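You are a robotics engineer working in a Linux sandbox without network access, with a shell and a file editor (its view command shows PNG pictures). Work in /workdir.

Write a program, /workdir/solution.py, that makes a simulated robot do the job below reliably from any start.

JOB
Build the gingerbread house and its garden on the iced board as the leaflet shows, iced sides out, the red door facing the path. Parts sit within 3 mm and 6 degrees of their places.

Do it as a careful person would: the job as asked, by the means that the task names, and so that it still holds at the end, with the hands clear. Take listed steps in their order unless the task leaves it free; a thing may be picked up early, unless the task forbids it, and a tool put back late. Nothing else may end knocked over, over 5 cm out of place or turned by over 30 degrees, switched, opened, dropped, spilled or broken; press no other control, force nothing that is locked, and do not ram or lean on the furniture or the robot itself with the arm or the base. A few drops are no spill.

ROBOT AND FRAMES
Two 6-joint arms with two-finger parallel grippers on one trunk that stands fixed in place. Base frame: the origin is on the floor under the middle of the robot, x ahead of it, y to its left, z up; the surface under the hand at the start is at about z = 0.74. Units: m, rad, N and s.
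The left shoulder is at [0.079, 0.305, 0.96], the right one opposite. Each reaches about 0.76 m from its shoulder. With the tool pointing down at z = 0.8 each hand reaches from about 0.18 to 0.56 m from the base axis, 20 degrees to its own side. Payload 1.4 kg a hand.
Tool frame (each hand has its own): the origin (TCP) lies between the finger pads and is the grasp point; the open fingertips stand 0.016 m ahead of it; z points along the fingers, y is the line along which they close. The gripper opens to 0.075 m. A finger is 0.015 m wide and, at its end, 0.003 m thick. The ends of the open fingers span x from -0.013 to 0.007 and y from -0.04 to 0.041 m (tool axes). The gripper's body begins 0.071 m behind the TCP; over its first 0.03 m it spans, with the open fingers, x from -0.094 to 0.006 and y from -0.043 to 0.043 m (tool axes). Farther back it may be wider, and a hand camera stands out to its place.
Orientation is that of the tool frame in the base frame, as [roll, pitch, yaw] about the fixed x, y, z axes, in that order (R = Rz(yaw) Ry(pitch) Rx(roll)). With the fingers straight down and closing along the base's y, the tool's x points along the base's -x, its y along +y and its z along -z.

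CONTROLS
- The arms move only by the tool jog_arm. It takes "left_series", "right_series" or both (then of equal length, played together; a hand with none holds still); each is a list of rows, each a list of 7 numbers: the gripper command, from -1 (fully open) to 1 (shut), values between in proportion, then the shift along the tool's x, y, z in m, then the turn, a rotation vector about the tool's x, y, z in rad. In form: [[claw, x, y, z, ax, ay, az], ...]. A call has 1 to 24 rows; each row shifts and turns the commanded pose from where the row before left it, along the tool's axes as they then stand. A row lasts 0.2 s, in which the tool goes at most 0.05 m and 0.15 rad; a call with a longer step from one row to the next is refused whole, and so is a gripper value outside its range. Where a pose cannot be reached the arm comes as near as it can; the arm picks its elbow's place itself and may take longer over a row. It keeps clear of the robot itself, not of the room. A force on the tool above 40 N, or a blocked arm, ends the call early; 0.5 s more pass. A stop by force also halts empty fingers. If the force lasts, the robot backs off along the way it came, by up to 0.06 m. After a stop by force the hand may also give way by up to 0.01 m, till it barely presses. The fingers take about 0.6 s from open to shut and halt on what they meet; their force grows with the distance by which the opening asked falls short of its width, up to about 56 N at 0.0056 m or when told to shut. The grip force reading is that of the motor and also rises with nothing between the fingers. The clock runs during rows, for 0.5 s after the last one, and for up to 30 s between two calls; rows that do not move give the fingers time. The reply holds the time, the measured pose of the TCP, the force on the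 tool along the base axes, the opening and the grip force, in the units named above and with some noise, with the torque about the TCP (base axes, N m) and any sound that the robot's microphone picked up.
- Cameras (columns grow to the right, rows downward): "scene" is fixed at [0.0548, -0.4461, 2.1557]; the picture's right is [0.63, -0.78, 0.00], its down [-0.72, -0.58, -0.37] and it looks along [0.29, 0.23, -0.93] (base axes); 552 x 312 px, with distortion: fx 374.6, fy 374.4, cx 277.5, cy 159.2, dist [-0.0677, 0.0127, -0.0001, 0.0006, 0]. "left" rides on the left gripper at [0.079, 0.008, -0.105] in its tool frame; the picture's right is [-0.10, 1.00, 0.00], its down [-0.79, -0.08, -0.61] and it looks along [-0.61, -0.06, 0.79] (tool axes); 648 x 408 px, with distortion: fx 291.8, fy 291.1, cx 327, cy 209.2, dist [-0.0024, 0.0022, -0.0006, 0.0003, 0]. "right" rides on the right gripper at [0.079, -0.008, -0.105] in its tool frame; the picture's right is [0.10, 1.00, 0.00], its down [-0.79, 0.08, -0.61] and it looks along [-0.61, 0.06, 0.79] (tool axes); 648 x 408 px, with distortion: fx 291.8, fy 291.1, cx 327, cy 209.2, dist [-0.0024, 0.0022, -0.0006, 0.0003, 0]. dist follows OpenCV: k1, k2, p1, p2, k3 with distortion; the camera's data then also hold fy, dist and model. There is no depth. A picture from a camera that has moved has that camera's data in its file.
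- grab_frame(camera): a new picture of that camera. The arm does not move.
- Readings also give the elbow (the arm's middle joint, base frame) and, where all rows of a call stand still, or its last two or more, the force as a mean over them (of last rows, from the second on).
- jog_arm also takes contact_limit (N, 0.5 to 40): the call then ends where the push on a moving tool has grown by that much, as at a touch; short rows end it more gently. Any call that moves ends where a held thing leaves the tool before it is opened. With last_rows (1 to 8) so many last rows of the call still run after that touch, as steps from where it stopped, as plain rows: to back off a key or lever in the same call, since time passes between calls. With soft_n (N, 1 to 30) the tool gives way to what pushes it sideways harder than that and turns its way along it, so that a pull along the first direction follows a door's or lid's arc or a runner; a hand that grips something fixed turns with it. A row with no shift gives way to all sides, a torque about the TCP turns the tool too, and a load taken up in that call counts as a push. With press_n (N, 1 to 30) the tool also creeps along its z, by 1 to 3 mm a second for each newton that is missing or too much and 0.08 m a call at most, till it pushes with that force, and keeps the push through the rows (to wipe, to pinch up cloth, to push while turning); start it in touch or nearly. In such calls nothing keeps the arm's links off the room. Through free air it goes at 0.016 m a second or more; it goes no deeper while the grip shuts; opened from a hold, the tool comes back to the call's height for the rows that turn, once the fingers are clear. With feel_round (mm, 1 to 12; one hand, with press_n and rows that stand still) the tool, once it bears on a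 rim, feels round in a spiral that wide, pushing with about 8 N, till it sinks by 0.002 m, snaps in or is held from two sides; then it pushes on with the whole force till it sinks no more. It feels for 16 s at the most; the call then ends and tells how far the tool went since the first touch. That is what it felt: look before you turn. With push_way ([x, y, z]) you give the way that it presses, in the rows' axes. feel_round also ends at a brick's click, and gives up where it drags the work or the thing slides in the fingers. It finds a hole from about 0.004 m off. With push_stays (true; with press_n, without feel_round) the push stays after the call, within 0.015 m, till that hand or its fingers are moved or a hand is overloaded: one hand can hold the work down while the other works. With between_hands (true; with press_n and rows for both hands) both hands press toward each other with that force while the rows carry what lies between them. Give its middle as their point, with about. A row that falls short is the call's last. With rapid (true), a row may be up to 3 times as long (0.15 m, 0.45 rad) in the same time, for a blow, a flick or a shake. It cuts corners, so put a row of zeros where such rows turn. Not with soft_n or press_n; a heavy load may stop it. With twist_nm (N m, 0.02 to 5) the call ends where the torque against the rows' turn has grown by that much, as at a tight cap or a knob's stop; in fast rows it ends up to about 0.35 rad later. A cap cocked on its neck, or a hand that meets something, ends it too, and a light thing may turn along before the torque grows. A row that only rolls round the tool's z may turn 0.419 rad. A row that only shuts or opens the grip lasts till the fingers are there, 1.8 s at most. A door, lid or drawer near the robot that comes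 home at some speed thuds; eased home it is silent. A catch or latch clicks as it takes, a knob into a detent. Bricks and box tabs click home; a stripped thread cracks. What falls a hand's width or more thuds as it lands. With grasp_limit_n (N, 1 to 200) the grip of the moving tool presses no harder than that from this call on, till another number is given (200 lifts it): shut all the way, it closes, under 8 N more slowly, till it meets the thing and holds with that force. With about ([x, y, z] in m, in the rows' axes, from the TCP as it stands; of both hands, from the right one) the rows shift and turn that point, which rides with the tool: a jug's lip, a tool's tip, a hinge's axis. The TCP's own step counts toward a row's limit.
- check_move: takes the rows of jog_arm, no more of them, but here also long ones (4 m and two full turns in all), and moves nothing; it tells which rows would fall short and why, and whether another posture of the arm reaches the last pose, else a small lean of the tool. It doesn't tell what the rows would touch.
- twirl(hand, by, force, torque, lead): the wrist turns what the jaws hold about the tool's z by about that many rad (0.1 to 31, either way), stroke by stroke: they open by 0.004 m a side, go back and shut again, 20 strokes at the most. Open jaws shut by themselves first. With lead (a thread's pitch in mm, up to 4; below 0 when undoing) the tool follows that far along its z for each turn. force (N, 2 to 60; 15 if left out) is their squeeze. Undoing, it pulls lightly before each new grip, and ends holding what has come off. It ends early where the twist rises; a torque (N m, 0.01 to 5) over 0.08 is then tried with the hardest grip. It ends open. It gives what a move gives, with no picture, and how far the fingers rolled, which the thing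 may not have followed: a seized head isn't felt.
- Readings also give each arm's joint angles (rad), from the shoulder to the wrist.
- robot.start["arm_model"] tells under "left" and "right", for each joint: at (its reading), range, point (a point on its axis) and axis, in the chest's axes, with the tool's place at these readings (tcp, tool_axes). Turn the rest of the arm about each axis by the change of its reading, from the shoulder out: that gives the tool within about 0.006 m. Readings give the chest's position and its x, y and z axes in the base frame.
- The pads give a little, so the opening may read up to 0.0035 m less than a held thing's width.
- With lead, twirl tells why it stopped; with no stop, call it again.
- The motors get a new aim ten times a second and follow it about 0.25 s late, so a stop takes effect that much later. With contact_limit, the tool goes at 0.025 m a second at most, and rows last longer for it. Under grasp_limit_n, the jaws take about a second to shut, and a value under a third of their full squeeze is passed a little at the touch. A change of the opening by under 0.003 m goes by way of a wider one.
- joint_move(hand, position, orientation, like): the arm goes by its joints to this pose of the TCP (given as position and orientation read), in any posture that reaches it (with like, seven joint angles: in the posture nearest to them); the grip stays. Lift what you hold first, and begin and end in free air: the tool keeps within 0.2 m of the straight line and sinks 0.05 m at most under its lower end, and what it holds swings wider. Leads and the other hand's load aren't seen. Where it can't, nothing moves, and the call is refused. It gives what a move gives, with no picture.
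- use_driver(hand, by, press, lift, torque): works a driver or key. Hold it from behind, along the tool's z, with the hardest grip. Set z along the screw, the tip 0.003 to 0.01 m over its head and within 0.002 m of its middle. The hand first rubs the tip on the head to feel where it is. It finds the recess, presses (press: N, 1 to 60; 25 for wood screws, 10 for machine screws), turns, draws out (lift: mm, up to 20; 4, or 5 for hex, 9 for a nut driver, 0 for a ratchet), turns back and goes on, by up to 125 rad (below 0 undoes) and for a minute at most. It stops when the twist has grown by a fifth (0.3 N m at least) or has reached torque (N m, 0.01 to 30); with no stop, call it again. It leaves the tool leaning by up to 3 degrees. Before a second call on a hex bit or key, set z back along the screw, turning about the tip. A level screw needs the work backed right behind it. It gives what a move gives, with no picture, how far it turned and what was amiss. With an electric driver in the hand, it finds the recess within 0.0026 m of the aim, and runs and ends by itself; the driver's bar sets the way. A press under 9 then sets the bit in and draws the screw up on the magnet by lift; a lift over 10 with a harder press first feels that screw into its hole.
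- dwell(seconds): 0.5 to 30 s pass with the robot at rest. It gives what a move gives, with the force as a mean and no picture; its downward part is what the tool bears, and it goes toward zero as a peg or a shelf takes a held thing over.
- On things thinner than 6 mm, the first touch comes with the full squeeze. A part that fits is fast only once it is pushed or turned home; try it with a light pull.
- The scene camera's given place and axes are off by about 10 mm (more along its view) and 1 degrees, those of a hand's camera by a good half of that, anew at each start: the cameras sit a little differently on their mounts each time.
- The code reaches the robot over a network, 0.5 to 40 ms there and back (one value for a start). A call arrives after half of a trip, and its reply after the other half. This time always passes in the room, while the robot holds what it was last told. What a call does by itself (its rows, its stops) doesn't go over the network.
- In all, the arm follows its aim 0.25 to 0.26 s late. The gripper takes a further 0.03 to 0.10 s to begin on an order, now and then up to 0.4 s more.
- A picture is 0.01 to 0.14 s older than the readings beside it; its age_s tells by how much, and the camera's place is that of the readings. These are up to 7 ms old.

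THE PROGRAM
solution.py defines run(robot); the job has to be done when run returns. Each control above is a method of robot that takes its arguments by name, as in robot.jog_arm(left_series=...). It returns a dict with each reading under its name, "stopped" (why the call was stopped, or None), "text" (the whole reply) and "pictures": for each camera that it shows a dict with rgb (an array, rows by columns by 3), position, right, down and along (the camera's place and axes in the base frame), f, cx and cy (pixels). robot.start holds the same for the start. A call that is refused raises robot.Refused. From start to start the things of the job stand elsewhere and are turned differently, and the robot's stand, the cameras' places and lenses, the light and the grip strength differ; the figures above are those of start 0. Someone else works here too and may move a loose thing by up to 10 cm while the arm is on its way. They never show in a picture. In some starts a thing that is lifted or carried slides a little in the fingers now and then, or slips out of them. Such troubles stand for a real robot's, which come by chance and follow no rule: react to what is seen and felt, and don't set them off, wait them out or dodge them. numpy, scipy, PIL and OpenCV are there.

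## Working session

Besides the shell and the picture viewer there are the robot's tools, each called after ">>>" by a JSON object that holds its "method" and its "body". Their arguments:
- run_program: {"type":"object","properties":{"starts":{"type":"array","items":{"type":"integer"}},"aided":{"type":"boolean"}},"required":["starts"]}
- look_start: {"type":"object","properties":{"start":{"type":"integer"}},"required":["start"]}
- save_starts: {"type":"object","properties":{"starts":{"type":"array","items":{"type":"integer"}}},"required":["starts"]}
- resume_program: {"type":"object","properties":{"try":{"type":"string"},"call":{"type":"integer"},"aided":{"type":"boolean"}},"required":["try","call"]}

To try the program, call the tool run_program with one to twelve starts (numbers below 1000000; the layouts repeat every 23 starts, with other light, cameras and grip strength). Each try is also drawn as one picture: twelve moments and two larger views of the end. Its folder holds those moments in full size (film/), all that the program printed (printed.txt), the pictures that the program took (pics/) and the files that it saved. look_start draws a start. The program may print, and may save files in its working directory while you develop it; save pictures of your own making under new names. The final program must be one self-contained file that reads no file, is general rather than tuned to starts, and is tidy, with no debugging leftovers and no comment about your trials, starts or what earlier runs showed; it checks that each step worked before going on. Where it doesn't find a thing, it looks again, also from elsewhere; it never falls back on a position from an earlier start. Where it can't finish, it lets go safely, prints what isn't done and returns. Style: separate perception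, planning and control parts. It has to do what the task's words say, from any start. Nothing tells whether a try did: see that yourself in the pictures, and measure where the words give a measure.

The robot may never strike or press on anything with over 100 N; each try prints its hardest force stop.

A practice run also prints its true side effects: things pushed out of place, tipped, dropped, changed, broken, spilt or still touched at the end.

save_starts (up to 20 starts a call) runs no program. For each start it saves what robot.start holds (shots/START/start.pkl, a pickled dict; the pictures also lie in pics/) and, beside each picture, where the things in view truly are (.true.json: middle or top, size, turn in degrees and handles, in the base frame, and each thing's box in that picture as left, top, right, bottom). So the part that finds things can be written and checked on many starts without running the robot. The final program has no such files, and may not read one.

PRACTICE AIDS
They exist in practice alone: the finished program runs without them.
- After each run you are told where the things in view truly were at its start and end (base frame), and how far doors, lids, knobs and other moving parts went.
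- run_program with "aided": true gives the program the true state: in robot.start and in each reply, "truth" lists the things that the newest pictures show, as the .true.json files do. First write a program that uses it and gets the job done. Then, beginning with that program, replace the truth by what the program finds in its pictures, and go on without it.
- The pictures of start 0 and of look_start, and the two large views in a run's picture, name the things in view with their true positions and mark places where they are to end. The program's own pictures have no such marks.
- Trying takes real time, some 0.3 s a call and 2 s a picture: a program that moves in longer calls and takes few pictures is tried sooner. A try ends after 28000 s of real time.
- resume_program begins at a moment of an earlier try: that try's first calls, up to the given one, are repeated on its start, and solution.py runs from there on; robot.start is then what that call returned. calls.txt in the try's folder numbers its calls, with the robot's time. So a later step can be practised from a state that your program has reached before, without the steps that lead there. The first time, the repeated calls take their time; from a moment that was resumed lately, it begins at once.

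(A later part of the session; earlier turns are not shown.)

```bash
cd /workdir; cat src/10_geometry.py src/20_shape.py src/30_kit.py
```

```text
import collections
import contextlib
import copy
import functools
import itertools
import types

import cv2
import numpy as np
from scipy.spatial.transform import Rotation

# ============================================================================
# Geometry
# ============================================================================

MM = 1e-3
DEG = np.pi / 180
TABLE_Z = 0.74


def rot(vector):
    """Rotation matrix of a rotation vector."""
    return cv2.Rodrigues(np.asarray(vector, float))[0]


def rot_vector(matrix):
    return Rotation.from_matrix(matrix).as_rotvec()


def frame(position=(0, 0, 0), rotation=None):
    pose = np.eye(4)
    pose[:3, 3] = position
    if rotation is not None:
        pose[:3, :3] = rotation
    return pose


def shift(x=0.0, y=0.0, z=0.0):
    return frame((x, y, z))


def turn(x=0.0, y=0.0, z=0.0):
    return frame(rotation=rot((x, y, z)))


def shifts(vectors):
    """A stack of poses that only shift."""
    poses = np.tile(np.eye(4), np.shape(vectors)[:-1] + (1, 1))
    poses[..., :3, 3] = vectors
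    return poses


def turns(axis, angles):
    """A stack of poses that only turn, about axis 0, 1 or 2."""
    poses = np.tile(np.eye(4), np.shape(angles) + (1, 1))
    i, j = (axis + 1) % 3, (axis + 2) % 3
    poses[..., i, i] = poses[..., j, j] = np.cos(angles)
    poses[..., j, i] = np.sin(angles)
    poses[..., i, j] = -poses[..., j, i]
    return poses


def inverse(pose):
    return np.linalg.inv(pose)


def apply(pose, points):
    return np.asarray(points) @ pose[:3, :3].T + pose[:3, 3]


def nudge(step):
    """Pose of a six-vector: shift, then rotation vector."""
    return frame(step[:3], rot(step[3:]))


def nudges(steps):
    poses = shifts(steps[:, :3])
    poses[:, :3, :3] = Rotation.from_rotvec(steps[:, 3:]).as_matrix()
    return poses


def offset(a, b):
    """Six-vector that leads from pose a to pose b, in the axes of a."""
    step = inverse(a) @ b
    return np.r_[step[:3, 3], rot_vector(step[:3, :3])]


def between(a, b, count):
    """Poses in even steps from a to b, without a itself."""
    step = offset(a, b)
    return np.array([a @ nudge(step * k / count) for k in range(1, count + 1)])


def orthonormal(matrix):
    u, _, vt = np.linalg.svd(matrix)
    return u @ vt


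def heading(pose):
    return np.arctan2(pose[1, 0], pose[0, 0])


def norm(vector):
    return float(np.linalg.norm(vector))


def misfit(pose, other, spots):
    """How far apart two poses put the same spots, at the most."""
    return np.linalg.norm(apply(pose, spots) - apply(other, spots), axis=-1).max()


class Boxes:
    """Oriented boxes; leading axes of the poses stand for alternatives."""

    def __init__(self, poses, halves):
        self.poses, self.halves = poses, halves

    def at(self, poses):
        return Boxes(np.asarray(poses)[..., None, :, :] @ self.poses, self.halves)

    @staticmethod
    def join(parts):
        return Boxes(np.concatenate([part.poses for part in parts], axis=-3),
                     np.concatenate([part.halves for part in parts]))

    def gap(self, fixed, horizon=0.04):
        """For each alternative, a lower bound on its distance from the fixed boxes."""
        poses = self.poses.reshape(-1, len(self.halves), 4, 4)
        into = inverse(fixed.poses)
        gaps = np.full(len(poses), horizon)
        for first in range(0, len(poses), 200):
            part = poses[first:first + 200]
            centres = (part[..., 3] @ into[:, :3].reshape(-1, 4).T).reshape(part.shape[:2] + (-1, 3))
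            outside = np.maximum(np.abs(centres) - fixed.halves, 0)
            reach = (np.linalg.norm(self.halves, axis=1) + horizon)[:, None]
            case, own, other = np.nonzero(np.einsum("...i,...i", outside, outside) < reach ** 2)
            np.minimum.at(gaps, first + case, separation(
                centres[case, own, other], into[other, :3, :3] @ part[case, own, :3, :3],
                self.halves[own], fixed.halves[other], horizon))
        return gaps.reshape(self.poses.shape[:-3])


def separation(centres, axes, halves, fixed_halves, horizon):
    """Widest gap along any separating axis, between boxes and boxes at the origin."""
    sizes = np.abs(axes)
    gaps = np.maximum(
        np.abs(centres) - fixed_halves - np.einsum("nij,nj->ni", sizes, halves),
        np.abs(np.einsum("nij,ni->nj", axes, centres)) - halves
        - np.einsum("nij,ni->nj", sizes, fixed_halves)).max(axis=1, initial=-1)
    near = gaps < horizon
    axes = axes[near]
    ways = np.cross(np.eye(3)[None, :, None], axes.transpose(0, 2, 1)[:, None]).reshape(-1, 9, 3)
    ways /= np.maximum(np.linalg.norm(ways, axis=2, keepdims=True), 1e-9)
    skew = (np.abs(ways @ centres[near, :, None]) - np.abs(ways) @ fixed_halves[near, :, None]
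            - np.abs(ways @ axes) @ halves[near, :, None])
    skew[np.abs(ways).sum(axis=2) < 0.5] = -1
    gaps[near] = np.maximum(gaps[near], skew[..., 0].max(axis=1, initial=-1))
    return gaps

# ============================================================================
# Shapes: faceted models, given in millimetres
# ============================================================================

PAINT = {  # colour under full light, RGB
    "dough": (165, 95, 52), "icing": (215, 202, 190), "red": (165, 38, 34),
    "green": (66, 112, 52), "yellow": (205, 155, 48), "blue": (85, 125, 170),
    "pane": (228, 175, 55), "snow": (232, 228, 224), "hole": (35, 25, 22),
    "button": (140, 100, 85), "slate": (62, 62, 68), "wood": (195, 150, 105),
    "slot": (70, 50, 35), "metal": (72, 72, 72), "table": (120, 155, 136), "hidden": (90, 90, 90)}


def rectangle(x0, y0, x1, y1):
    return np.array([(x0, y0), (x1, y0), (x1, y1), (x0, y1)], float)


def arc(x, y, rx, ry=None, start=0, stop=360, count=10):
    closed = stop - start == 360
    angle = np.linspace(start, stop, count, endpoint=not closed) * DEG
    return np.c_[x + rx * np.cos(angle), y + (ry or rx) * np.sin(angle)]


def ribbon(line, width):
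    """Outline of a stroke along a polyline."""
    line = np.asarray(line, float)
    steps = np.diff(line, axis=0)
    steps /= np.linalg.norm(steps, axis=1, keepdims=True)
    along = (np.r_[steps[:1], steps] + np.r_[steps, steps[-1:]]) / 2
    along /= np.sum(along ** 2, axis=1, keepdims=True)
    side = along[:, ::-1] * (width / 2, -width / 2)
    return np.r_[line + side, (line - side)[::-1]]


def mirrored(half):
    """Full outline from its right half, listed from bottom to top."""
    half = np.asarray(half, float)
    return np.r_[half, (half[half[:, 0] > 0] * (-1, 1))[::-1]]


def anticlockwise(loop):
    loop = np.asarray(loop, float)
    ahead = np.roll(loop, -1, axis=0)
    area = np.sum(loop[:, 0] * ahead[:, 1] - loop[:, 1] * ahead[:, 0])
    return loop if area > 0 else loop[::-1]


def inset(loop, by):
    loop = anticlockwise(loop)
    return ribbon(np.r_[loop[-1:], loop, loop[:1]], 2 * by)[-2:len(loop) + 2:-1]


def cut(polygon, level, sign):
    """The part of a polygon whose last coordinate lies to one side of a level."""
    kept = []
    for a, b in zip(polygon, np.roll(polygon, -1, axis=0)):
        over_a, over_b = sign * (a[-1] - level), sign * (b[-1] - level)
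        if over_a >= 0:
            kept.append(a)
        if over_a * over_b < 0:
            kept.append(a + (b - a) * over_a / (over_a - over_b))
    return np.array(kept)


class Shape:
    """Flat faces for drawing, and convex blocks for keeping clear."""

    def __init__(self):
        self.faces = []
        self.blocks = []
        self.loops = []

    def face(self, loops, paint):
        """A face; its first loop runs anticlockwise seen from outside."""
        self.faces.append(([np.asarray(loop, float) * MM for loop in loops], paint))

    def loft(self, rings, paint, caps=True):
        """Skin over rings of points; paint may depend on ring and corner."""
        for level, (low, high) in enumerate(zip(rings, rings[1:])):
            for i in range(len(low)):
                j = (i + 1) % len(low)
                colour = paint(level, i) if callable(paint) else paint
                self.face([[low[i], low[j], high[j], high[i]]], colour)
        if caps:
            colour = paint(0, 0) if callable(paint) else paint
            self.face([rings[0][::-1]], colour)
            self.face([rings[-1]], colour)

    def box(self, low, high, paint, solid=True):
        outline = rectangle(low[0], low[1], high[0], high[1])
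        self.loft([lying(outline, low[2]), lying(outline, high[2])], paint)
        if solid:
            self.block(low, high)

    def block(self, low, high, lean=0.0):
        """A box to keep clear of, leaning about the y axis."""
        low, high = np.array(low) * MM, np.array(high) * MM
        self.blocks.append((turn(y=lean) @ frame((low + high) / 2), (high - low) / 2))

    def panel(self, outline, holes=()):
        """A biscuit that stands in the x-z plane; its iced side faces -y."""
        self.loops = loops = [anticlockwise(outline)] + [anticlockwise(h)[::-1] for h in holes]
        for loop in loops:
            self.loft([standing(loop, THICK / 2), standing(loop, -THICK / 2)], "dough", caps=False)
        self.face([standing(loop, -THICK / 2) for loop in loops], "dough")
        self.face([standing(loop, THICK / 2)[::-1] for loop in loops], "dough")

    def ice(self, outline, paint, height=0.4):
        """A flat patch of icing on a biscuit."""
        self.face([standing(anticlockwise(outline), -THICK / 2 - height)], paint)

    def pipe(self, line, width, height, paint="icing"):
        """A raised line of icing on a biscuit."""
        count = len(line)
        foot = standing(ribbon(line, width), -THICK / 2)
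        crest = standing(ribbon(line, 0.55 * width), -THICK / 2 - height)
        rings = [(foot[-1 - i], crest[-1 - i], crest[i], foot[i]) for i in range(count)]
        for near, far in zip(rings, rings[1:]):
            for i in range(3):
                self.face([[near[i], near[i + 1], far[i + 1], far[i]]], paint)

    def sweet(self, x, z, paint, radius, height):
        """A round sweet on a biscuit."""
        self.loft([standing(arc(x, z, r * radius, count=8), -THICK / 2 - h * height)
                   for r, h in ((1.03, 0), (0.9, 0.55), (0.5, 0.95))], paint)

    def candy(self, centres, sides, radius, phase):
        """A red and white twisted rod along a line in the x-z plane."""
        angle = np.linspace(0, 2 * np.pi, 13)
        steps = np.linalg.norm(np.diff(centres, axis=0), axis=1)
        grid = []
        for centre, side, run in zip(centres, sides, np.r_[0, np.cumsum(steps)]):
            ring = np.outer(np.cos(angle), side) + np.outer(np.sin(angle), (0, 1, 0))
            grid.append(np.c_[centre + 1.012 * radius * ring, (run + phase) / STRIPE - 2 * angle / np.pi])
        for low, high in zip(grid, grid[1:]):
            for i in range(12):
                quad = np.array([low[i], low[i + 1], high[i + 1], high[i]])
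                for band in range(int(np.floor(quad[:, 3].min())), int(np.ceil(quad[:, 3].max()))):
                    strip = cut(cut(quad, band, 1), band + 1, -1)
                    if len(strip) > 2:
                        self.face([strip[:, :3]], "red" if band % 2 else "icing")
        self.face([grid[0][:0:-1, :3]], "icing")
        self.face([grid[-1][1:, :3]], "icing")

    def finish(self):
        """Pack the faces into arrays."""
        starts, ends, owners, normals, centres = [], [], [], [], []
        for index, (loops, _) in enumerate(self.faces):
            for loop in loops:
                starts.append(loop)
                ends.append(np.roll(loop, -1, axis=0))
                owners.append(np.full(len(loop), index))
            normal = np.cross(loops[0], np.roll(loops[0], -1, axis=0)).sum(axis=0)
            normals.append(normal / (norm(normal) + 1e-15))
            centres.append(loops[0].mean(axis=0))
        self.starts, self.ends = np.concatenate(starts), np.concatenate(ends)
        self.owners = np.concatenate(owners)
        self.normals, self.centres = np.array(normals), np.array(centres)
        self.boxes = Boxes(*map(np.array, zip(*self.blocks)))
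        self.corners = np.array(list(itertools.product(*zip(self.starts.min(axis=0), self.starts.max(axis=0)))))
        self.middle = self.corners.mean(axis=0)
        self.paints = np.array([list(PAINT).index(paint) for _, paint in self.faces])
        return self


def lying(outline, z):
    return np.c_[outline, np.full(len(outline), float(z))]


def standing(outline, y):
    return np.c_[outline[:, 0], np.full(len(outline), float(y)), outline[:, 1]]


class Body:
    """A thing in a tree of poses."""

    def __init__(self, name, shape=None, parent=None, local=None):
        self.name, self.shape, self.parent = name, shape, parent
        self.local = np.eye(4) if local is None else local

    @property
    def pose(self):
        return self.local if self.parent is None else self.parent.pose @ self.local

    @property
    def middle(self):
        return apply(self.pose, self.shape.middle)

    def put(self, pose):
        self.local = pose if self.parent is None else inverse(self.parent.pose) @ pose

    def rides_on(self, other):
        return self is other or (self.parent is not None and self.parent.rides_on(other))

    def move(self, step):
        self.local = self.local @ nudge(step)

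    def attach(self, parent):
        """Hang the body on another parent without moving it."""
        pose = self.pose
        self.parent = parent
        self.put(pose)



# ============================================================================
# The kit: its pieces, their places in the racks and on the board
# ============================================================================
# A piece stands in its x-z plane with its iced side towards -y. The board's and
# the racks' frames lie in the middle of their tops, x to the right, y away.

THICK = 6.7
STRIPE = 9.19
TENON = 11.3
APEX = 107.8
SWEET = (2.37, 2.2)
BOARD_Z, RACK_Z = 0.765, 0.758


def slab(shape, x0, z0, x1, z1, lean=0.0):
    shape.block((x0, -THICK / 2, z0), (x1, THICK / 2, z1), lean * DEG)


def gable_shape(door):
    def on_slope(run, rise):
        return (run + rise) * 0.5 ** 0.5, APEX + (rise - run) * 0.5 ** 0.5

    shape = Shape()
    shape.panel(mirrored([
        (25, -TENON), (25, 0), (57.8, 0), (57.8, APEX - 57.8), (47.1, APEX - 47.1), (47.1, 28.8),
        (37.5, 28.8), (37.5, APEX - 37.5), on_slope(37.15, 0), on_slope(37.15, 6), on_slope(35.9, 11.5),
        on_slope(25.3, 11.5), on_slope(24.05, 6), on_slope(24.05, 0), (0, APEX)]))
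    shape.pipe([(-31.4, 69.3), (0, 100.5), (31.4, 69.3)], 1.6, 1.6)
    if door:
        doorway = np.r_[[(13, 3.5)], arc(0, 29.9, 13, None, 0, 180, 9), [(-13, 3.5)]]
        shape.ice(doorway, "red")
        shape.pipe(doorway, 2.1, 1.6)
        shape.pipe(arc(0, 68.35, 9.05, None, 0, 359.9, 13), 3.2, 1.9, "green")
        for k, paint in enumerate(("red", "green", "yellow", "red")):
            for side in (-1, 1):
                shape.sweet(side * 23.5, 10 + 11.9 * k, paint, *SWEET)
        shape.sweet(7.05, 19.3, "yellow", 2, 2.2)
    else:
        shape.ice(arc(0, 48.05, 16.1, count=18), "pane")
        for line in (arc(0, 48.05, 16.1, None, 0, 359.9, 19),
                     [(-16.1, 48.05), (16.1, 48.05)], [(0, 31.95), (0, 64.15)]):
            shape.pipe(line, 2.1, 1.6)
        for k in range(-2, 3):
            shape.sweet(12.1 * k, 13.7, "icing", *SWEET)
    slab(shape, -57.8, 0, 57.8, 28.8)
    slab(shape, -37.5, 28.8, 37.5, APEX - 37.5)
    peak = APEX * 0.5 ** 0.5
    slab(shape, -peak, peak - 53, 53 - peak, peak, 45)
    slab(shape, 24 - peak, peak, 37.2 - peak, peak + 11.5, 45)
    slab(shape, peak - 37.2, peak, peak - 24, peak + 11.5, -45)
    slab(shape, -57.8, 28.8, -47.1, 60)
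    slab(shape, 47.1, 28.8, 57.8, 60)
    slab(shape, -25, -TENON, 25, 0)
    return shape.finish()


def wall_shape():
    shape = Shape()
    shape.panel(mirrored([(35.6, 0), (35.6, 31.5), (44.9, 31.5), (44.9, 0), (55.9, 0), (55.9, 58)]))
    for x in (-16.15, 16.15):
        shape.ice(rectangle(x - 8.9, 18.2, x + 8.9, 37.8), "pane")
        for k in (-1, 0, 1):
            shape.pipe([(x + 8.9 * k, 17.5), (x + 8.9 * k, 38.5)], 2.1, 1.6)
            shape.pipe([(x - 9.6, 28 + 9.8 * k), (x + 9.6, 28 + 9.8 * k)], 2.1, 1.6)
    slab(shape, -55.9, 0, 55.9, 58)
    return shape.finish()


def roof_shape():
    shape = Shape()
    shape.panel(rectangle(-62, 0, 62, 88), [rectangle(35.2 * k, 49.2, 45.3 * k, 65.6) for k in (-1, 1)])
    for z, paint, count in ((79.7, "green", 6), (62.55, "red", 3), (44.5, "yellow", 6),
                            (29.6, "green", 6), (15.2, "red", 6)):
        for x in 19.16 * (np.arange(count) - (count - 1) / 2):
            shape.pipe(arc(x, z, 9.85, 10.0, 180, 360, 7), 1.6, 1.6)
            shape.sweet(x, z - 2.2, paint, *SWEET)
    slab(shape, -62, 0, 62, 88)
    return shape.finish()


def tree_shape(crown, paint, sweets, sweet_paints):
    shape = Shape()
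    height = crown[-1][1]
    shape.panel(mirrored([(8, -TENON), (8, 0)] + crown[:-1] + [(1.45, height)]))
    shape.ice(inset(mirrored(crown[:-1] + [(0, height + 2.4)]), 1.6), paint)
    for (x, z), sweet_paint in zip(sweets, itertools.cycle(sweet_paints)):
        shape.sweet(x, z, sweet_paint, *SWEET)
    for (wide, low), (_, high) in zip(crown[::2], crown[1::2]):
        slab(shape, -wide, low, wide, (low + high) / 2)
        slab(shape, -0.7 * wide, (low + high) / 2, 0.7 * wide, high)
    slab(shape, -8, -TENON, 8, 0)
    return shape.finish()


def fence_shape():
    shape = Shape()
    shape.panel(mirrored([(18, -TENON), (18, 0), (30, 0), (30, 24.6), (22.5, 32.35),
                          (15, 24.6), (7.5, 32.35), (0, 24.6)]))
    for z in (8.7, 19.8):
        shape.pipe([(-27.2, z), (27.2, z)], 1.6, 1.6)
    for k in (-3, -1, 1, 3):
        shape.pipe([(7.55 * k, 3.7), (7.55 * k, 28.5)], 2.1, 1.6)
    slab(shape, -30, 0, 30, 32.4)
    slab(shape, -18, -TENON, 18, 0)
    return shape.finish()


def cane_shape():
    shape = Shape()
    angle = np.r_[0, np.linspace(0, np.pi, 9), np.pi]
    sides = np.c_[np.cos(angle), 0 * angle, -np.sin(angle)]
    hubs = np.c_[np.full(11, 10.06), np.zeros(11), np.r_[-12, np.full(9, 52.1), 50.2]]
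    shape.candy(hubs - 10.06 * sides, sides, 3.85, 16.3)
    shape.block((-3.9, -3.9, -12), (3.9, 3.9, 50))
    shape.block((-3.9, -3.9, 50), (24, 3.9, 66))
    return shape.finish()


def stick_shape():
    shape = Shape()
    shape.candy(np.array([(-60, 0, 0), (60, 0, 0)]), [(0, 0, -1)] * 2, 5.4, 17.2)
    shape.block((-60, -5.4, -5.4), (60, 5.4, 5.4))
    return shape.finish()


def socket(kind, x, y):
    """Outline of the hole that a piece stands in."""
    if kind == "cane":
        return arc(x, y, 4.2, count=14)
    half = {"gable": 25.8, "wall": 56.5, "roof": 62.6, "tree": 8.5, "fence": 18.6}[kind.split()[-1]]
    return rectangle(x - half, y - 3.85, x + half, y + 3.85)


def board_shape():
    shape = Shape()
    shape.box((-137, -122, -25), (137, 122, -13), "slate")
    shape.loft([lying(rectangle(i - 125, i - 110, 125 - i, 110 - i), z)
                for i, z in ((0, -13), (0, -1.55), (1.55, 0))], "snow")
    shape.block((-125, -110, -13), (125, 110, 0))
    for place in leaflet_steps():
        if place.kind not in ("wall", "roof", "stick"):
            shape.face([lying(socket(place.kind, *place.pose[:2, 3] / MM), 0.05)], "hole")
    for k in range(6):
        shape.face([lying(arc(3 * (-1) ** k, -21 - 15.57 * k, 5.8, count=14), 0.4)], "button")
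    return shape.finish()


def rack_shape(name):
    shape, half_length = Shape(), 145 if name == "panel rack" else 120
    shape.box((-half_length, -75, -18), (half_length, 75, 0), "wood")
    for kind, seat in RACKS[name]:
        if kind != "stick":
            shape.face([lying(socket(kind, *seat[:2, 3] / MM), 0.05)], "slot")
    for x in (-40, 40) if name == "garden rack" else ():
        for near, far, top in ((40.9, 45.9, 13), (45.9, 58.9, 8.2), (58.9, 63.9, 13)):
            shape.box((x - 4, near, 0), (x + 4, far, top), "wood")
    return shape.finish()


def leaflet_shape():
    shape = Shape()
    shape.box((-200, -1, 0), (200, 1, 286), "snow", solid=False)
    shape.block((-210, -5, 0), (210, 40, 296))
    return shape.finish()


def at(x, y, z=0.0, yaw=0.0):
    return shift(x * MM, y * MM, z * MM) @ turn(z=yaw * DEG)


def roof_place(side):
    return at(0, 35.55, APEX, 90 * side) @ turn(x=-45 * DEG) @ at(0, -THICK / 2, -88)


SHAPES = {
    "door gable": gable_shape(True), "window gable": gable_shape(False),
    "wall": wall_shape(), "roof": roof_shape(), "stick": stick_shape(),
    "cane": cane_shape(), "fence": fence_shape(),
    "tall tree": tree_shape(
        [(26.4, 0), (10.3, 29.1), (20.1, 29.1), (6, 54.1), (13.2, 54.1), (0, 78.4)], "green",
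        [(0, 60.5), (5.8, 40.8), (-6.7, 36), (0, 23.5), (10.6, 11.6), (-11.9, 9.5)], ("yellow", "red")),
    "small tree": tree_shape(
        [(20.7, 0), (8.3, 21.4), (15.9, 21.4), (4.9, 40), (10.4, 40), (0, 57.8)], "icing",
        [(0, 45.3), (4.7, 30.9), (-5.4, 27.3), (0, 18.2), (8.5, 9.3), (-9.7, 7.5)], ("blue",))}

JOINTS = {kind: np.array(spots) * MM for kind, spots in {  # where a piece meets the others
    "door gable": [(-25, 0, -TENON), (25, 0, -TENON)], "window gable": [(-25, 0, -TENON), (25, 0, -TENON)],
    "wall": [(-40, 0, 15), (40, 0, 15)], "roof": [(-40, 0, 57), (40, 0, 57)],
    "stick": [(-50, 0, 0), (50, 0, 0)], "cane": [(0, 0, -12)], "fence": [(-18, 0, -TENON), (18, 0, -TENON)],
    "tall tree": [(-8, 0, -TENON), (8, 0, -TENON)], "small tree": [(-8, 0, -TENON), (8, 0, -TENON)]}.items()}

RACKS = {
    "panel rack": [
        ("door gable", at(-71.4, 54.2, 0.5)), ("window gable", at(71.4, 54.2, 0.5)),
        ("roof", at(-71.4, 0, -11.5)), ("roof", at(71.4, 0, -11.5)),
        ("wall", at(-71.4, -54.2, -12)), ("wall", at(71.4, -54.2, -12))],
    "garden rack": [
        ("tall tree", at(-77.5, 2.3)), ("small tree", at(-3.5, 2.3)),
        ("fence", at(-79.8, -51.8, 0.5)), ("fence", at(-1.4, -51.8, 0.5)),
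        ("cane", at(52.7, -52, -1.3) @ turn(y=0.05)), ("cane", at(62.7, 2, -1.3) @ turn(y=0.05)),
        ("stick", at(0, 52.4, 13.6))]}


class Place:
    """Where a piece goes on the board or in a rack, and the straight way by which it gets there."""

    def __init__(self, support, name, kind, pose, way=(0, 0, 1), depth=TENON, mouth=None):
        self.support, self.name, self.kind, self.pose = support, name, kind, pose
        self.way = np.array(way) / norm(way)
        self.depth = depth * MM  # this far back along its way, the piece is clear of all
        self.mouth = (mouth or depth) * MM  # and from here on it is guided
        self.drop = 0.006 if kind == "stick" else 0.0  # a groove leaves no room for the fingers
        self.loose = kind in ("roof", "stick")  # these are not centred by what they rest on
        self.piece = None

    def poses(self):
        """All poses, alike to look at, in which the piece may be let go."""
        pose = shifts(self.way * self.drop) @ self.pose
        if self.kind != "stick":
            return pose[None]
        return np.array([pose @ turn(z=flip) @ turn(x=roll * DEG)
                         for flip in (0, np.pi) for roll in range(0, 360, 15)])

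    def miss(self, piece):
        """From where the middle of a piece belongs to where it is, in the support's axes."""
        return apply(inverse(self.support.pose), piece.middle) - apply(self.pose, piece.shape.middle)

    def holds(self, piece, tolerance=0.003):
        pose = inverse(self.support.pose) @ piece.pose
        turned = norm(offset(self.pose, pose)[3:])
        if self.kind == "stick":
            turned = np.arccos(min(abs(self.pose[:3, 0] @ pose[:3, 0]), 1))
        return piece.name == self.kind and norm(self.miss(piece)) < tolerance and turned < tolerance * 35

    def bears(self, piece):
        """Whether the piece is down in this place, if not quite true."""
        return self.holds(piece, 0.007) and self.miss(piece) @ self.way < 0.0025


def leaflet_steps(board=None):
    return [Place(board, *step) for step in (
        ("back gable", "window gable", at(0, 75.8, 0, 180)),
        ("front gable", "door gable", at(0, -4.7)),
        ("left wall", "wall", at(-42.25, 35.55, 0, -90), (0, 0, 1), 71, 29.5),
        ("right wall", "wall", at(42.25, 35.55, 0, 90), (0, 0, 1), 71, 29.5),
        ("left roof", "roof", roof_place(-1), (-1, 0, 1)),
        ("right roof", "roof", roof_place(1), (1, 0, 1)),
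        ("ridge", "stick", at(0, 35.55, 115.4, 90), (0, 0, 1), 2),
        ("left cane", "cane", at(-34.25, -54.05, -1, 180)),
        ("right cane", "cane", at(34.25, -54.05, -1)),
        ("left tree", "tall tree", at(-88.6, -45)),
        ("right tree", "small tree", at(88.6, -45)),
        ("left fence", "fence", at(-58.25, -92.3)),
        ("right fence", "fence", at(58.25, -92.3)))]


def finger_shape(side):
    """A finger in the tool's axes; the inside of its tip lies at y = 0."""
    shape = Shape()
    z = np.array([-44.6, -32.9, -15.1, 13.8])
    front, back = np.full(4, 8.5), np.array([-65.2, -48.4, -33.1, -5.2])
    inner, outer = (z[-1] - z) * 0.057, np.array([20.3, 15.6, 7.9, 2.4])
    a, b, c, d = (np.c_[x, side * y, z] for x, y in
                  ((front, inner), (front, outer), (back, outer), (back, inner)))
    faces = [np.r_[b, a[::-1]], np.r_[a, d[::-1]], [a[-1], b[-1], c[-1], d[-1]]]
    faces += [[p[i], p[i + 1], q[i + 1], q[i]] for p, q in ((c, b), (d, c)) for i in range(3)]
    for face in faces:
        shape.face([np.array(face)[::side]], "metal")

    def span(x0, x1, y0, y1, z0, z1):
        return (x0, min(side * y0, side * y1), z0), (x1, max(side * y0, side * y1), z1)

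    shape.box(*span(-92, 9.5, 1, 26.5, -70, -43.7), "hidden")
    shape.box(*span(-92, 9.5, -33.5, 27.5, -77.5, -69), "hidden", solid=False)
    shape.block(*span(-6, 8.5, 0, 5, 2, 15.5))
    shape.block(*span(-17, 8.5, 1, 8.5, -14, 2))
    shape.block(*span(-32, 8.5, 2, 14, -28, -14))
    shape.block(*span(-48, 8.5, 2, 20, -44, -28))
    shape.block(*span(-15, -1, 0.5, 8, -35, 6.5), 44 * DEG)
    shape.block(*span(-11, 5, 2, 20, -85, -35), 48 * DEG)
    return shape.finish()


def palm_shape():
    """The gripper's body, its motor and its camera."""
    shape = Shape()
    shape.box((-94, -48, -101), (7, 48, -75), "hidden")
    shape.box((-75, -31, -205), (-13, 31, -101), "hidden")
    shape.box((-13, -14, -135), (68, 14, -105), "hidden")
    shape.box((68, -22, -132), (100, 22, -98), "hidden")
    return shape.finish()


def wake_shape():
    """The room behind a hand: for its wrist however bent, and for drawing back."""
    shape = Shape()
    shape.box((-119, -75, -300), (31, 75, -130), "hidden")
    shape.block((-94, -48, -130), (7, 48, -101))
    shape.block((31, -24, -192), (104, 24, -96))
    return shape.finish()


def hidden_box(low, high):
    shape = Shape()
    shape.box(low, high, "hidden")
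    return shape.finish()
```

```bash
cd /workdir; cat src/55_world.py src/60_plan.py
```

```text
# ============================================================================
# The world: what is believed to be where, and how pictures correct it
# ============================================================================

FACING = turn(z=-90 * DEG)
FURNITURE = Boxes(np.array([shift(0.6, 0, TABLE_Z - 0.2), shift(0.0, 0, 0.775), shift(0, 0, 1.3)]),
                  np.array([(0.7, 1.2, 0.2), (0.15, 0.42, 0.11), (0.06, 0.06, 0.5)]))
ON_TABLE = np.array([0.05, 0.05, 0.0007, 0.002, 0.002, 0.12])
SEATED = np.array([0.0007, 0.0004, 0.0006, 0.012, 0.006, 0.008])
IN_HAND = np.array([0.002, 0.0008, 0.002, 0.025, 0.04, 0.025])    # in the tool's axes
CREEP = np.array([0.0006, 0.00015, 0.0006, 0.005, 0.02, 0.005])
SLIDE = np.array([0.009, 0.0005, 0.009, 0.02, 0.25, 0.02])
ROLL = np.array([0, 0, 0, 0.4, 0, 0])
STRAY = np.array([0.005, 0.005, 0.005, 0.1, 0.1, 0.1])
TURNINGS = nudges(np.c_[np.zeros((700, 3)), Rotation.random(700, random_state=1).as_rotvec()])
UNSEEN = Boxes(shift(0.55, 0, 0.78)[None], np.array([(0.3, 0.75, 0.1)]))  # where things not yet found may be


class World:
    def __init__(self, start):
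        self.belief = Belief()
        self.arms = [Arm(name, start, self.belief) for name in SIDES]
        self.overhead = Body("scene camera", local=read_camera(start["pictures"]["scene"]))
        self.belief.doubt(self.overhead, (0.008, 0.008, 0.015, 0.015, 0.015, 0.015))
        self.board = Body("board", board_shape(), local=shift(0.5, 0, BOARD_Z) @ FACING)
        self.leaflet = Body("leaflet", leaflet_shape(),
                            local=shift(0.7, 0, TABLE_Z) @ FACING @ turn(x=-27 * DEG))
        self.racks = [Body(name, rack_shape(name), local=shift(0.5, 0, RACK_Z) @ FACING) for name in RACKS]
        self.pieces = [Body(kind, SHAPES[kind], rack, seat)
                       for rack in self.racks for kind, seat in RACKS[rack.name]]
        self.homes = {piece: Place(piece.parent, piece.name, piece.name, piece.local) for piece in self.pieces}
        self.places = leaflet_steps(self.board)
        self.unknown = [self.board, self.leaflet] + self.racks
        for piece in self.pieces:
            self.belief.doubt(piece, SEATED)

    def other(self, arm):
        return self.arms[arm is self.arms[0]]

    def on(self, support):
        """A thing and the pieces that it carries."""
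        return [support] + [piece for piece in self.pieces if piece.parent is support]

    def things(self):
        return [body for body in [self.board, self.leaflet] + self.racks + self.pieces
                if not any(body.rides_on(missing) for missing in self.unknown)]

    def bodies(self):
        return self.things() + [body for arm in self.arms for body in arm.bodies()]

    def obstacles(self, without=()):
        """All that stands on the table."""
        held = [arm.held for arm in self.arms]
        boxes = [body.shape.boxes.at(body.pose) for body in self.things()
                 if body not in held and body not in without]
        return Boxes.join([FURNITURE] + boxes + [UNSEEN] * any(
            body in self.unknown for body in [self.board] + self.racks))

    def around(self, arm):
        return Boxes.join([self.obstacles(), self.other(arm).boxes()])

    def jostle(self, piece, sigma, pivot=None):
        """A piece has been handled: it is known only this well, and the round one may have rolled."""
        self.belief.doubt(piece, sigma, pivot)
        if piece.name == "stick":
            self.belief.loosen(piece, ROLL)

    def claim(self, piece):
        """Note the place, if any, that a piece has been found in."""
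        for place in self.places + [self.homes[piece]]:
            if place.piece in (None, piece) and place.bears(piece):
                piece.attach(place.support)
                place.piece = piece
            elif place.piece is piece:
                place.piece = None

    def lose(self, piece):
        piece.attach(None)
        if piece not in self.unknown:
            self.unknown.append(piece)
        for place in self.places:
            if place.piece is piece:
                place.piece = None


class Eyes:
    """Takes pictures and fits the world to them."""

    def __init__(self, robot, world):
        self.robot, self.world, self.belief = robot, world, world.belief

    def view(self, arm=None):
        name = arm.name if arm else "scene"
        picture = self.robot.grab_frame(camera=name)["pictures"][name]
        if arm:
            arm.take_picture(picture)
        return View(picture, arm.camera if arm else self.world.overhead, self.world.bodies())

    def fit(self, views, wanted, stages):
        return Fit(self.belief, [view.but(bodies=self.world.bodies()) for view in views], wanted, stages)

    def match(self, views, wanted, judged, stages, share=0.5, edges=25):
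        """Fit the wanted bodies; adopt the result if the judged ones agree with the views."""
        fit = self.fit(views, wanted, stages)
        count, found = fit.agreement(judged)
        if count >= edges and found >= share:
            fit.accept()
            return True
        return False

    def surprises(self, views, piece):
        return [Surprise(view.but(bodies=self.world.bodies()), piece) for view in views]

    def choose(self, views, piece, others, guesses, sigma, pivot, beat, share):
        """Adopt the best of the fits that start from these poses of a piece, if it is good."""
        home, covariance, merits = piece.local, self.belief.covariance.copy(), []

        def suppose(pose):
            piece.put(pose)
            self.world.jostle(piece, sigma, pivot)

        for pose in guesses:
            suppose(pose)
            merits.append(self.fit(views, [piece] + others, NORMAL).merit([piece]))
        if max(merits) > beat:
            suppose(guesses[np.argmax(merits)])
            if self.match(views, [piece] + others, [piece], NORMAL, share):
                return True
        piece.local, self.belief.covariance = home, covariance
        return False

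    def track(self, views, piece, others, stages):
        """Measure a held piece, which may have slid, along with other bodies; tell whether it was made out."""
        tool = piece.parent
        self.belief.loosen(piece, CREEP, tool.pose)
        plain = self.fit(views, [piece] + others, stages)
        count, found = plain.agreement([piece])
        if found < (0.78 if stages is NORMAL else 0.6):
            slides = nudges(SLIDE * np.random.default_rng(0).standard_normal((2000, 6)))
            guesses = hunt(self.surprises(views, piece), piece.shape,
                           tool.pose @ slides @ piece.local, tool.pose, SLIDE / 4)
            if self.choose(views, piece, others, guesses, IN_HAND, tool.pose,
                           max(plain.merit([piece]), 0) + 0.12 * count + 8, 0.65):
                return True
        if found > 0.3 or others and plain.agreement(others)[1] > 0.6:
            plain.accept()
        return count >= 25 and found >= 0.5

    def review(self, views):
        """Measure all that is built; returns how well each piece in sight agrees with the views."""
        built = self.world.on(self.world.board)
        for piece in built[1:]:
            self.belief.loosen(piece, SEATED)
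        fit = self.fit(views, built, NORMAL)
        count, found = fit.agreement(built[:1])
        if count < 80 or found < 0.5:
            return {}
        fit.accept()
        agreements = {piece: fit.agreement([piece]) for piece in built[1:]}
        return {piece: found for piece, (count, found) in agreements.items() if count >= 50}

    def calibrate(self, arm, view):
        """Where the hand's camera sits, from the fingers that it sees."""
        return self.match([view], arm.fingers, arm.fingers, NORMAL)

    def find(self, view, body, share=0.45):
        """Search the table for the board, the leaflet or a rack."""
        world, home = self.world, body.local
        if body not in world.unknown:
            world.unknown.append(body)
        members = world.on(body)
        body.local = frame(home[:3, 3], rot((0, 0, -np.pi / 2 - heading(home))) @ home[:3, :3])
        ground = Ground(view.but(bodies=world.bodies()), 0.005)
        radius = 0.36 if body is world.leaflet else 0.22
        world.unknown.remove(body)
        for likeness, pose in ground.candidates(body, members, radius, np.arange(-60, 61, 7.5) * DEG):
            body.local = pose
            self.belief.doubt(body, (0.05, 0.05, 0.02, 0.05, 0.1, 0.1) if body is world.leaflet else ON_TABLE)
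            if likeness > 0.4 and self.match([view], members, members, ROUGH, share, 80):
                return True
        body.local = home
        world.unknown.append(body)
        return False

    def find_stray(self, views, piece):
        """Search the views for a piece that lies or leans somewhere."""
        world, shape, rng = self.world, piece.shape, np.random.default_rng(0)
        surprises = self.surprises(views, piece)
        flat = np.concatenate([turns(2, np.arange(0, 360, 10) * DEG) @ turn(x=k * 90 * DEG) for k in (-1, 1)])
        eye, home = views[0].camera.pose[:3, 3], world.homes[piece]
        likely = [piece.pose, home.support.pose @ home.pose]
        world.unknown.remove(piece)
        for spot in surprises[0].blobs(shape):
            upward = (eye - spot) / (eye - spot)[2]
            lying_ = spot + 0.004 * upward + rng.normal(0, (0.012, 0.012, 0.003), (50, 1, 3))
            leaning = spot + rng.uniform(0, 0.05, (8, 700, 1)) * upward + rng.normal(0, 0.01, (8, 700, 3))
            guesses = [pose for middles, turnings in ((lying_, flat), (leaning, TURNINGS)) for pose in hunt(
                surprises, shape, (shifts(middles) @ turnings @ shifts(-shape.middle)).reshape(-1, 4, 4),
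                shifts(spot), STRAY * 1.5)]
            if self.choose(views, piece, [], guesses + likely, STRAY, None, 15, 0.5):
                world.claim(piece)
                return True
        world.unknown.append(piece)
        return False


# ============================================================================
# Planning: grasps, handovers, paths and points of view
# ============================================================================

STAND_OFF = 0.045     # a grasp is approached from this far back along the fingers
SPARE = 0.014         # by this much the fingers open wider than what they take
LEEWAY = 0.007        # and by this much when they let go
LIFT = 0.025          # a piece is drawn this far out of its rack
MEETING_POINTS = [(0.36, 0, 0.93), (0.3, 0, 0.96), (0.4, 0, 1.0), (0.35, 0.1, 0.97), (0.35, -0.1, 0.97)]
GRACE = 0.002         # a plan keeps this much room in reserve for the grasp to turn out differently
HOVER = 0.006         # the gap over its place at which a piece is lined up


class Grasps:
    """Tool poses in a piece's frame, with the widths gripped and a cost for each."""

    def __init__(self, poses, widths, costs):
        self.poses, self.widths, self.costs = map(np.asarray, (poses, widths, costs))
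        self.openings = np.minimum(self.widths + SPARE, FULL_OPENING)

    def __getitem__(self, index):
        return Grasps(self.poses[index], self.widths[index], self.costs[index])

    def __len__(self):
        return len(self.costs)

    def plus(self, costs):
        return Grasps(self.poses, self.widths, self.costs + costs)

    def likeness(self, pose):
        apart = (self.poses - pose)[:, :3, 1:] / (1, 0.4, 0.02)
        return np.exp(-np.sum(apart ** 2, axis=(1, 2)))

    def best(self, count):
        """The cheapest ones, thinned out so that they differ."""
        rank, chosen = self.costs.copy(), []
        while len(chosen) < count and np.isfinite(rank).any():
            chosen.append(rank.argmin())
            rank += self.likeness(self.poses[chosen[-1]])
            rank[chosen[-1]] = np.inf
        return self[np.array(chosen, int)]


def present_grasp(arm):
    return Grasps([inverse(arm.held.local)], [arm.width], [0.0])


def both_ways(tip, closing, along, width, cost):
    """The two tool poses that put the fingertips at a point, given in millimetres."""
    return [(frame((tip - 14.5 * along) * MM, np.c_[np.cross(y, along), y, along]), width * MM, cost)
            for y in (closing, -closing)]


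def pinches(shape):
    """Grasps on a biscuit's two faces, from every side."""
    mask = np.zeros((500, 500), np.uint8)
    cv2.fillPoly(mask, [np.rint(loop + 250).astype(np.int32) for loop in shape.loops], 1)
    z, x = np.argwhere(mask).mean(axis=0) - 250
    middle, grasps = np.array([x, 0, z]), []

    def inside(points):
        return mask[tuple(np.rint(points[..., [2, 0]].T + 250).astype(int))]

    for angle, aside in itertools.product(np.arange(0, 360, 15) * DEG, range(-63, 64, 7)):
        along = np.array([np.sin(angle), 0, -np.cos(angle)])
        side = np.cross((0, 1, 0), along)
        line = middle + aside * side + np.outer(np.arange(-90, 90), along)
        hits = inside(line)
        for depth in (9.5, 15, 22, 30) if hits.any() else ():
            tip = line[hits.argmax()] + depth * along
            pad = tip + np.array([a * side - b * along for a in range(-6, 7, 2) for b in range(1, 20, 2)])
            cover, after_slide = inside(pad).mean(), inside(pad + (0, 0, 15)).mean()
            if cover > 0.35 and inside(tip - 2 * along):
                cost = (5 * (1 - cover) ** 2 + 4 * (1 - after_slide) ** 4
                        + (norm(tip - 8 * along - middle) / 60) ** 2)
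                grasps += both_ways(tip, np.array([0.0, 1, 0]), along, THICK, cost)
    return grasps


def clasps(centre, closing, width, cost, depths=(3, 10)):
    """Grasps across a piece at one spot, from all round the line of closing."""
    closing = np.array(closing, float) / norm(closing)
    first = np.cross(closing, (0, 1, 0) if abs(closing[1]) < 0.99 else (1, 0, 0))
    grasps = []
    for angle, depth in itertools.product(np.arange(0, 360, 15) * DEG, depths):
        along = rot(angle * closing) @ first / norm(first)
        grasps += both_ways(centre + depth * along, closing, along, width, cost + 2.5 / depth)
    return grasps


def grasp_set(kind):
    shape, level, upright = SHAPES[kind], (1, 0, 0), (0, 0, 1)
    grasps = pinches(shape) if shape.loops else []
    if "gable" in kind:
        grasps += clasps((0, 0, 90.5), level, 67, 1.5) + clasps((0, 0, -5.5), level, 50, 2.5)
    elif kind == "wall":
        for x in (-20, 0, 20):
            grasps += clasps((x, 0, 29), upright, 58, 2)
    elif kind == "fence":
        grasps += clasps((0, 0, 14), level, 60, 1.2)
    elif "tree" in kind:
        grasps += clasps((0, 0, -5.5), level, 16, 2)
        grasps += clasps(*(((0, 0, 29.5), level, 40) if "tall" in kind else ((0, 0, 21.8), level, 31.6)), 2.5)
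    elif kind == "cane":
        for z, angle in itertools.product((12, 26, 40), np.arange(0, 180, 22.5) * DEG):
            grasps += clasps((0, 0, z), (np.sin(angle), np.cos(angle), 0), 7.7, 0.5, (9,))
        grasps += clasps((6, 0, 58), (0, 1, 0), 7.7, 0, (12,))
    elif kind == "stick":
        for x, angle in itertools.product((-36, -18, 0, 18, 36), np.arange(0, 180, 15) * DEG):
            grasps += clasps((x, 0, 0), (0, np.cos(angle), np.sin(angle)), 10.8, (x / 36) ** 2, (3, 5.5))
    grasps = Grasps(*zip(*grasps))
    return grasps[hand_boxes(grasps.poses, grasps.openings).gap(shape.boxes) > 0.0015]


def penalty(value, least, ample):
    """A cost that is small for an ample value, and grows without bound towards the least."""
    return np.where(value > least, ((ample - least) / np.maximum(value - least, 1e-9)) ** 1.5 / 4, np.inf)


def posture_cost(arm, tools, grace=0.0):
    return penalty(margin(arm.solve(tools)) + 10 * grace, 0.0, 0.2)


def station_cost(arm, piece, grasps, spare, rise, obstacles, grace=0.0):
    """The cost of taking or leaving a piece at a pose, by each grasp."""
    tools = piece @ grasps.poses
    stops = np.stack([tools, tools @ shift(z=-STAND_OFF), shifts(rise) @ tools, tools])
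    costs = posture_cost(arm, stops, grace).max(axis=0)
    able = np.flatnonzero(costs < 20)
    costs[costs >= 20] = np.inf
    if len(able):
        openings = np.minimum(np.add.outer((spare, spare, 0, 0), grasps.widths[able]), FULL_OPENING)
        gaps = arm.boxes(arm.solve(stops[:, able]), openings, load=False).gap(obstacles, 0.015)
        costs[able] += penalty(gaps.min(axis=0) + grace, 0.0, 0.006)
    return costs


def meeting_cost(first, second, grace=0.0):
    """For each pair of grasps, the cost of two hands holding one piece by them."""
    def room(tools, openings):
        return Boxes.join([hand_boxes(tools, openings), WAKE.boxes.at(tools)])

    costs = np.empty((len(first), len(second)))
    for i, (pose, opening) in enumerate(zip(first.poses, first.openings)):
        gaps = room(inverse(pose) @ second.poses, second.openings).gap(room(np.eye(4), opening), 0.025)
        costs[i] = penalty(gaps + grace, 0.003, 0.016)
    return costs


class Route:
    """How a piece gets to its place: the hands in turn, each with its grasp."""

    def __init__(self, piece, cost, holds):
        self.piece, self.cost, self.holds = piece, cost, holds


class Planner:
    HANDOVER = 4.0

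    def __init__(self, world):
        self.world = world
        self.grasps = {kind: grasp_set(kind) for kind in SHAPES}

    def shun(self, piece, grasp):
        """Make grasps like one that failed less likely to be chosen."""
        grasps = self.grasps[piece.name]
        self.grasps[piece.name] = grasps.plus(2 * grasps.likeness(grasp.poses))

    def way_out(self, piece):
        """The shift that frees a piece from where it is."""
        for place in self.world.places:
            if piece.name == place.kind and norm(place.miss(piece)) < 0.015:
                return self.world.board.pose[:3, :3] @ place.way * max(place.depth + HOVER, LIFT)
        return np.array([0, 0, LIFT])

    def takes(self, arm, piece, rise, grace=0.0):
        """The piece's grasps, with the cost of taking it from where it is."""
        grasps, obstacles = self.grasps[piece.name], self.world.obstacles([piece])
        return grasps.plus(station_cost(arm, piece.pose, grasps, SPARE, rise, obstacles, grace))

    def leaves(self, arm, place, grasps, grace=0.0):
        """For each grasp, the cost of putting a piece in its place, and the pose it then has."""
        support, obstacles = place.support.pose, self.world.obstacles()
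        rise = support[:3, :3] @ place.way * (place.depth + HOVER)
        poses = place.poses()
        costs = np.array([station_cost(arm, support @ pose, grasps, LEEWAY, rise, obstacles, grace)
                          for pose in poses])
        return costs.min(axis=0), poses[costs.argmin(axis=0)]

    def meeting_poses(self, piece, middle):
        """Poses of the piece in the free air before the board."""
        return shifts(middle) @ TURNINGS @ shifts(-piece.shape.middle)

    def handover_costs(self, piece, giver, given, taken):
        """For each pair of grasps, the cost of passing the piece from one to the other."""
        poses = self.meeting_poses(piece, (0.36, 0, 0.93))[:, None]
        giving = posture_cost(giver, poses @ given.poses).astype(np.float32)
        taking = posture_cost(self.world.other(giver), poses @ taken.poses).astype(np.float32)
        postures = np.array([(column[:, None] + taking).min(axis=0) for column in giving.T])
        return self.HANDOVER + postures + meeting_cost(given, taken)

    def passing_cost(self, giver, given, grasp):
        """The cost of the other hand's coming to this grasp, with the giver standing as it does."""
        tools = giver.tool.pose @ inverse(given.poses[0]) @ grasp.poses @ np.array([np.eye(4), shift(z=-STAND_OFF)])
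        return (meeting_cost(given, grasp[None], GRACE)[0, 0]
                + posture_cost(self.world.other(giver), tools, GRACE).max())

    def route(self, piece, place, starts):
        """The cheapest route from any of the first holds, given as arms with their grasps."""
        grasps = self.grasps[piece.name]
        routes = [Route(piece, np.inf, [])]
        for arm, first in starts:
            first = first[np.isfinite(first.costs)]
            if len(first):
                costs = first.costs + self.leaves(arm, place, first, GRACE if arm.held else 0.0)[0]
                routes.append(Route(piece, costs.min(), [(arm, first[costs.argmin()])]))
        if min(route.cost for route in routes) > self.HANDOVER + 3:
            lasts = {arm: grasps.plus(self.leaves(arm, place, grasps)[0]).best(60) for arm in self.world.arms}
            for count in (1, 2):
                if min(route.cost for route in routes) > count * (self.HANDOVER + 2) + 1:
                    routes += [self.relay(piece, arm, [first.best(60)] + [grasps.best(120)] * (count - 1)
                                          + [lasts[self.world.other(arm) if count == 1 else arm]])
                               for arm, first in starts]
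        return min(routes, key=lambda route: route.cost)

    def relay(self, piece, arm, stages):
        """The cheapest chain of grasps, one from each stage, with the hands taking turns."""
        if not all(map(len, stages)):
            return Route(piece, np.inf, [])
        costs, chains = stages[0].costs, [[(arm, grasp)] for grasp in stages[0]]
        for given, taken in zip(stages, stages[1:]):
            totals = costs[:, None] + self.handover_costs(piece, arm, given, taken) + taken.costs
            arm, costs = self.world.other(arm), totals.min(axis=0)
            chains = [chains[i] + [(arm, grasp)] for i, grasp in zip(totals.argmin(axis=0), taken)]
        return Route(piece, costs.min(), chains[costs.argmin()])

    def meeting(self, giver, grasp):
        """The giver's postures for passing its piece on to this grasp, best first."""
        piece, taker = giver.held, self.world.other(giver)
        poses = np.concatenate([self.meeting_poses(piece, middle) for middle in MEETING_POINTS])
        giving, taking = poses @ inverse(piece.local), poses @ grasp.poses
        back = shift(z=-STAND_OFF)
        stops = [(giver, giving), (giver, giving @ back), (taker, taking), (taker, taking @ back)]
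        costs = sum(posture_cost(arm, tools) for arm, tools in stops)
        costs += 0.1 * sum(np.abs(arm.solve(tools) - REST).sum(axis=1) for arm, tools in stops[::2])
        obstacles, choices = self.world.obstacles(), []
        for index in np.argsort(costs)[:40]:
            if np.isfinite(costs[index]):
                gives, takes = giver.solve(giving[index]), taker.solve(taking[index])
                room = min(arm.boxes(arm.solve(tools[index])).gap(obstacles) for arm, tools in stops)
                apart = min(giver.link_boxes(gives).gap(taker.boxes(takes)),
                            taker.link_boxes(takes).gap(giver.boxes(gives)))
                choices.append((costs[index] + penalty(min(room, apart), 0.015, 0.03), index))
        return [giver.solve(giving[index]) for cost, index in sorted(choices) if np.isfinite(cost)]
```

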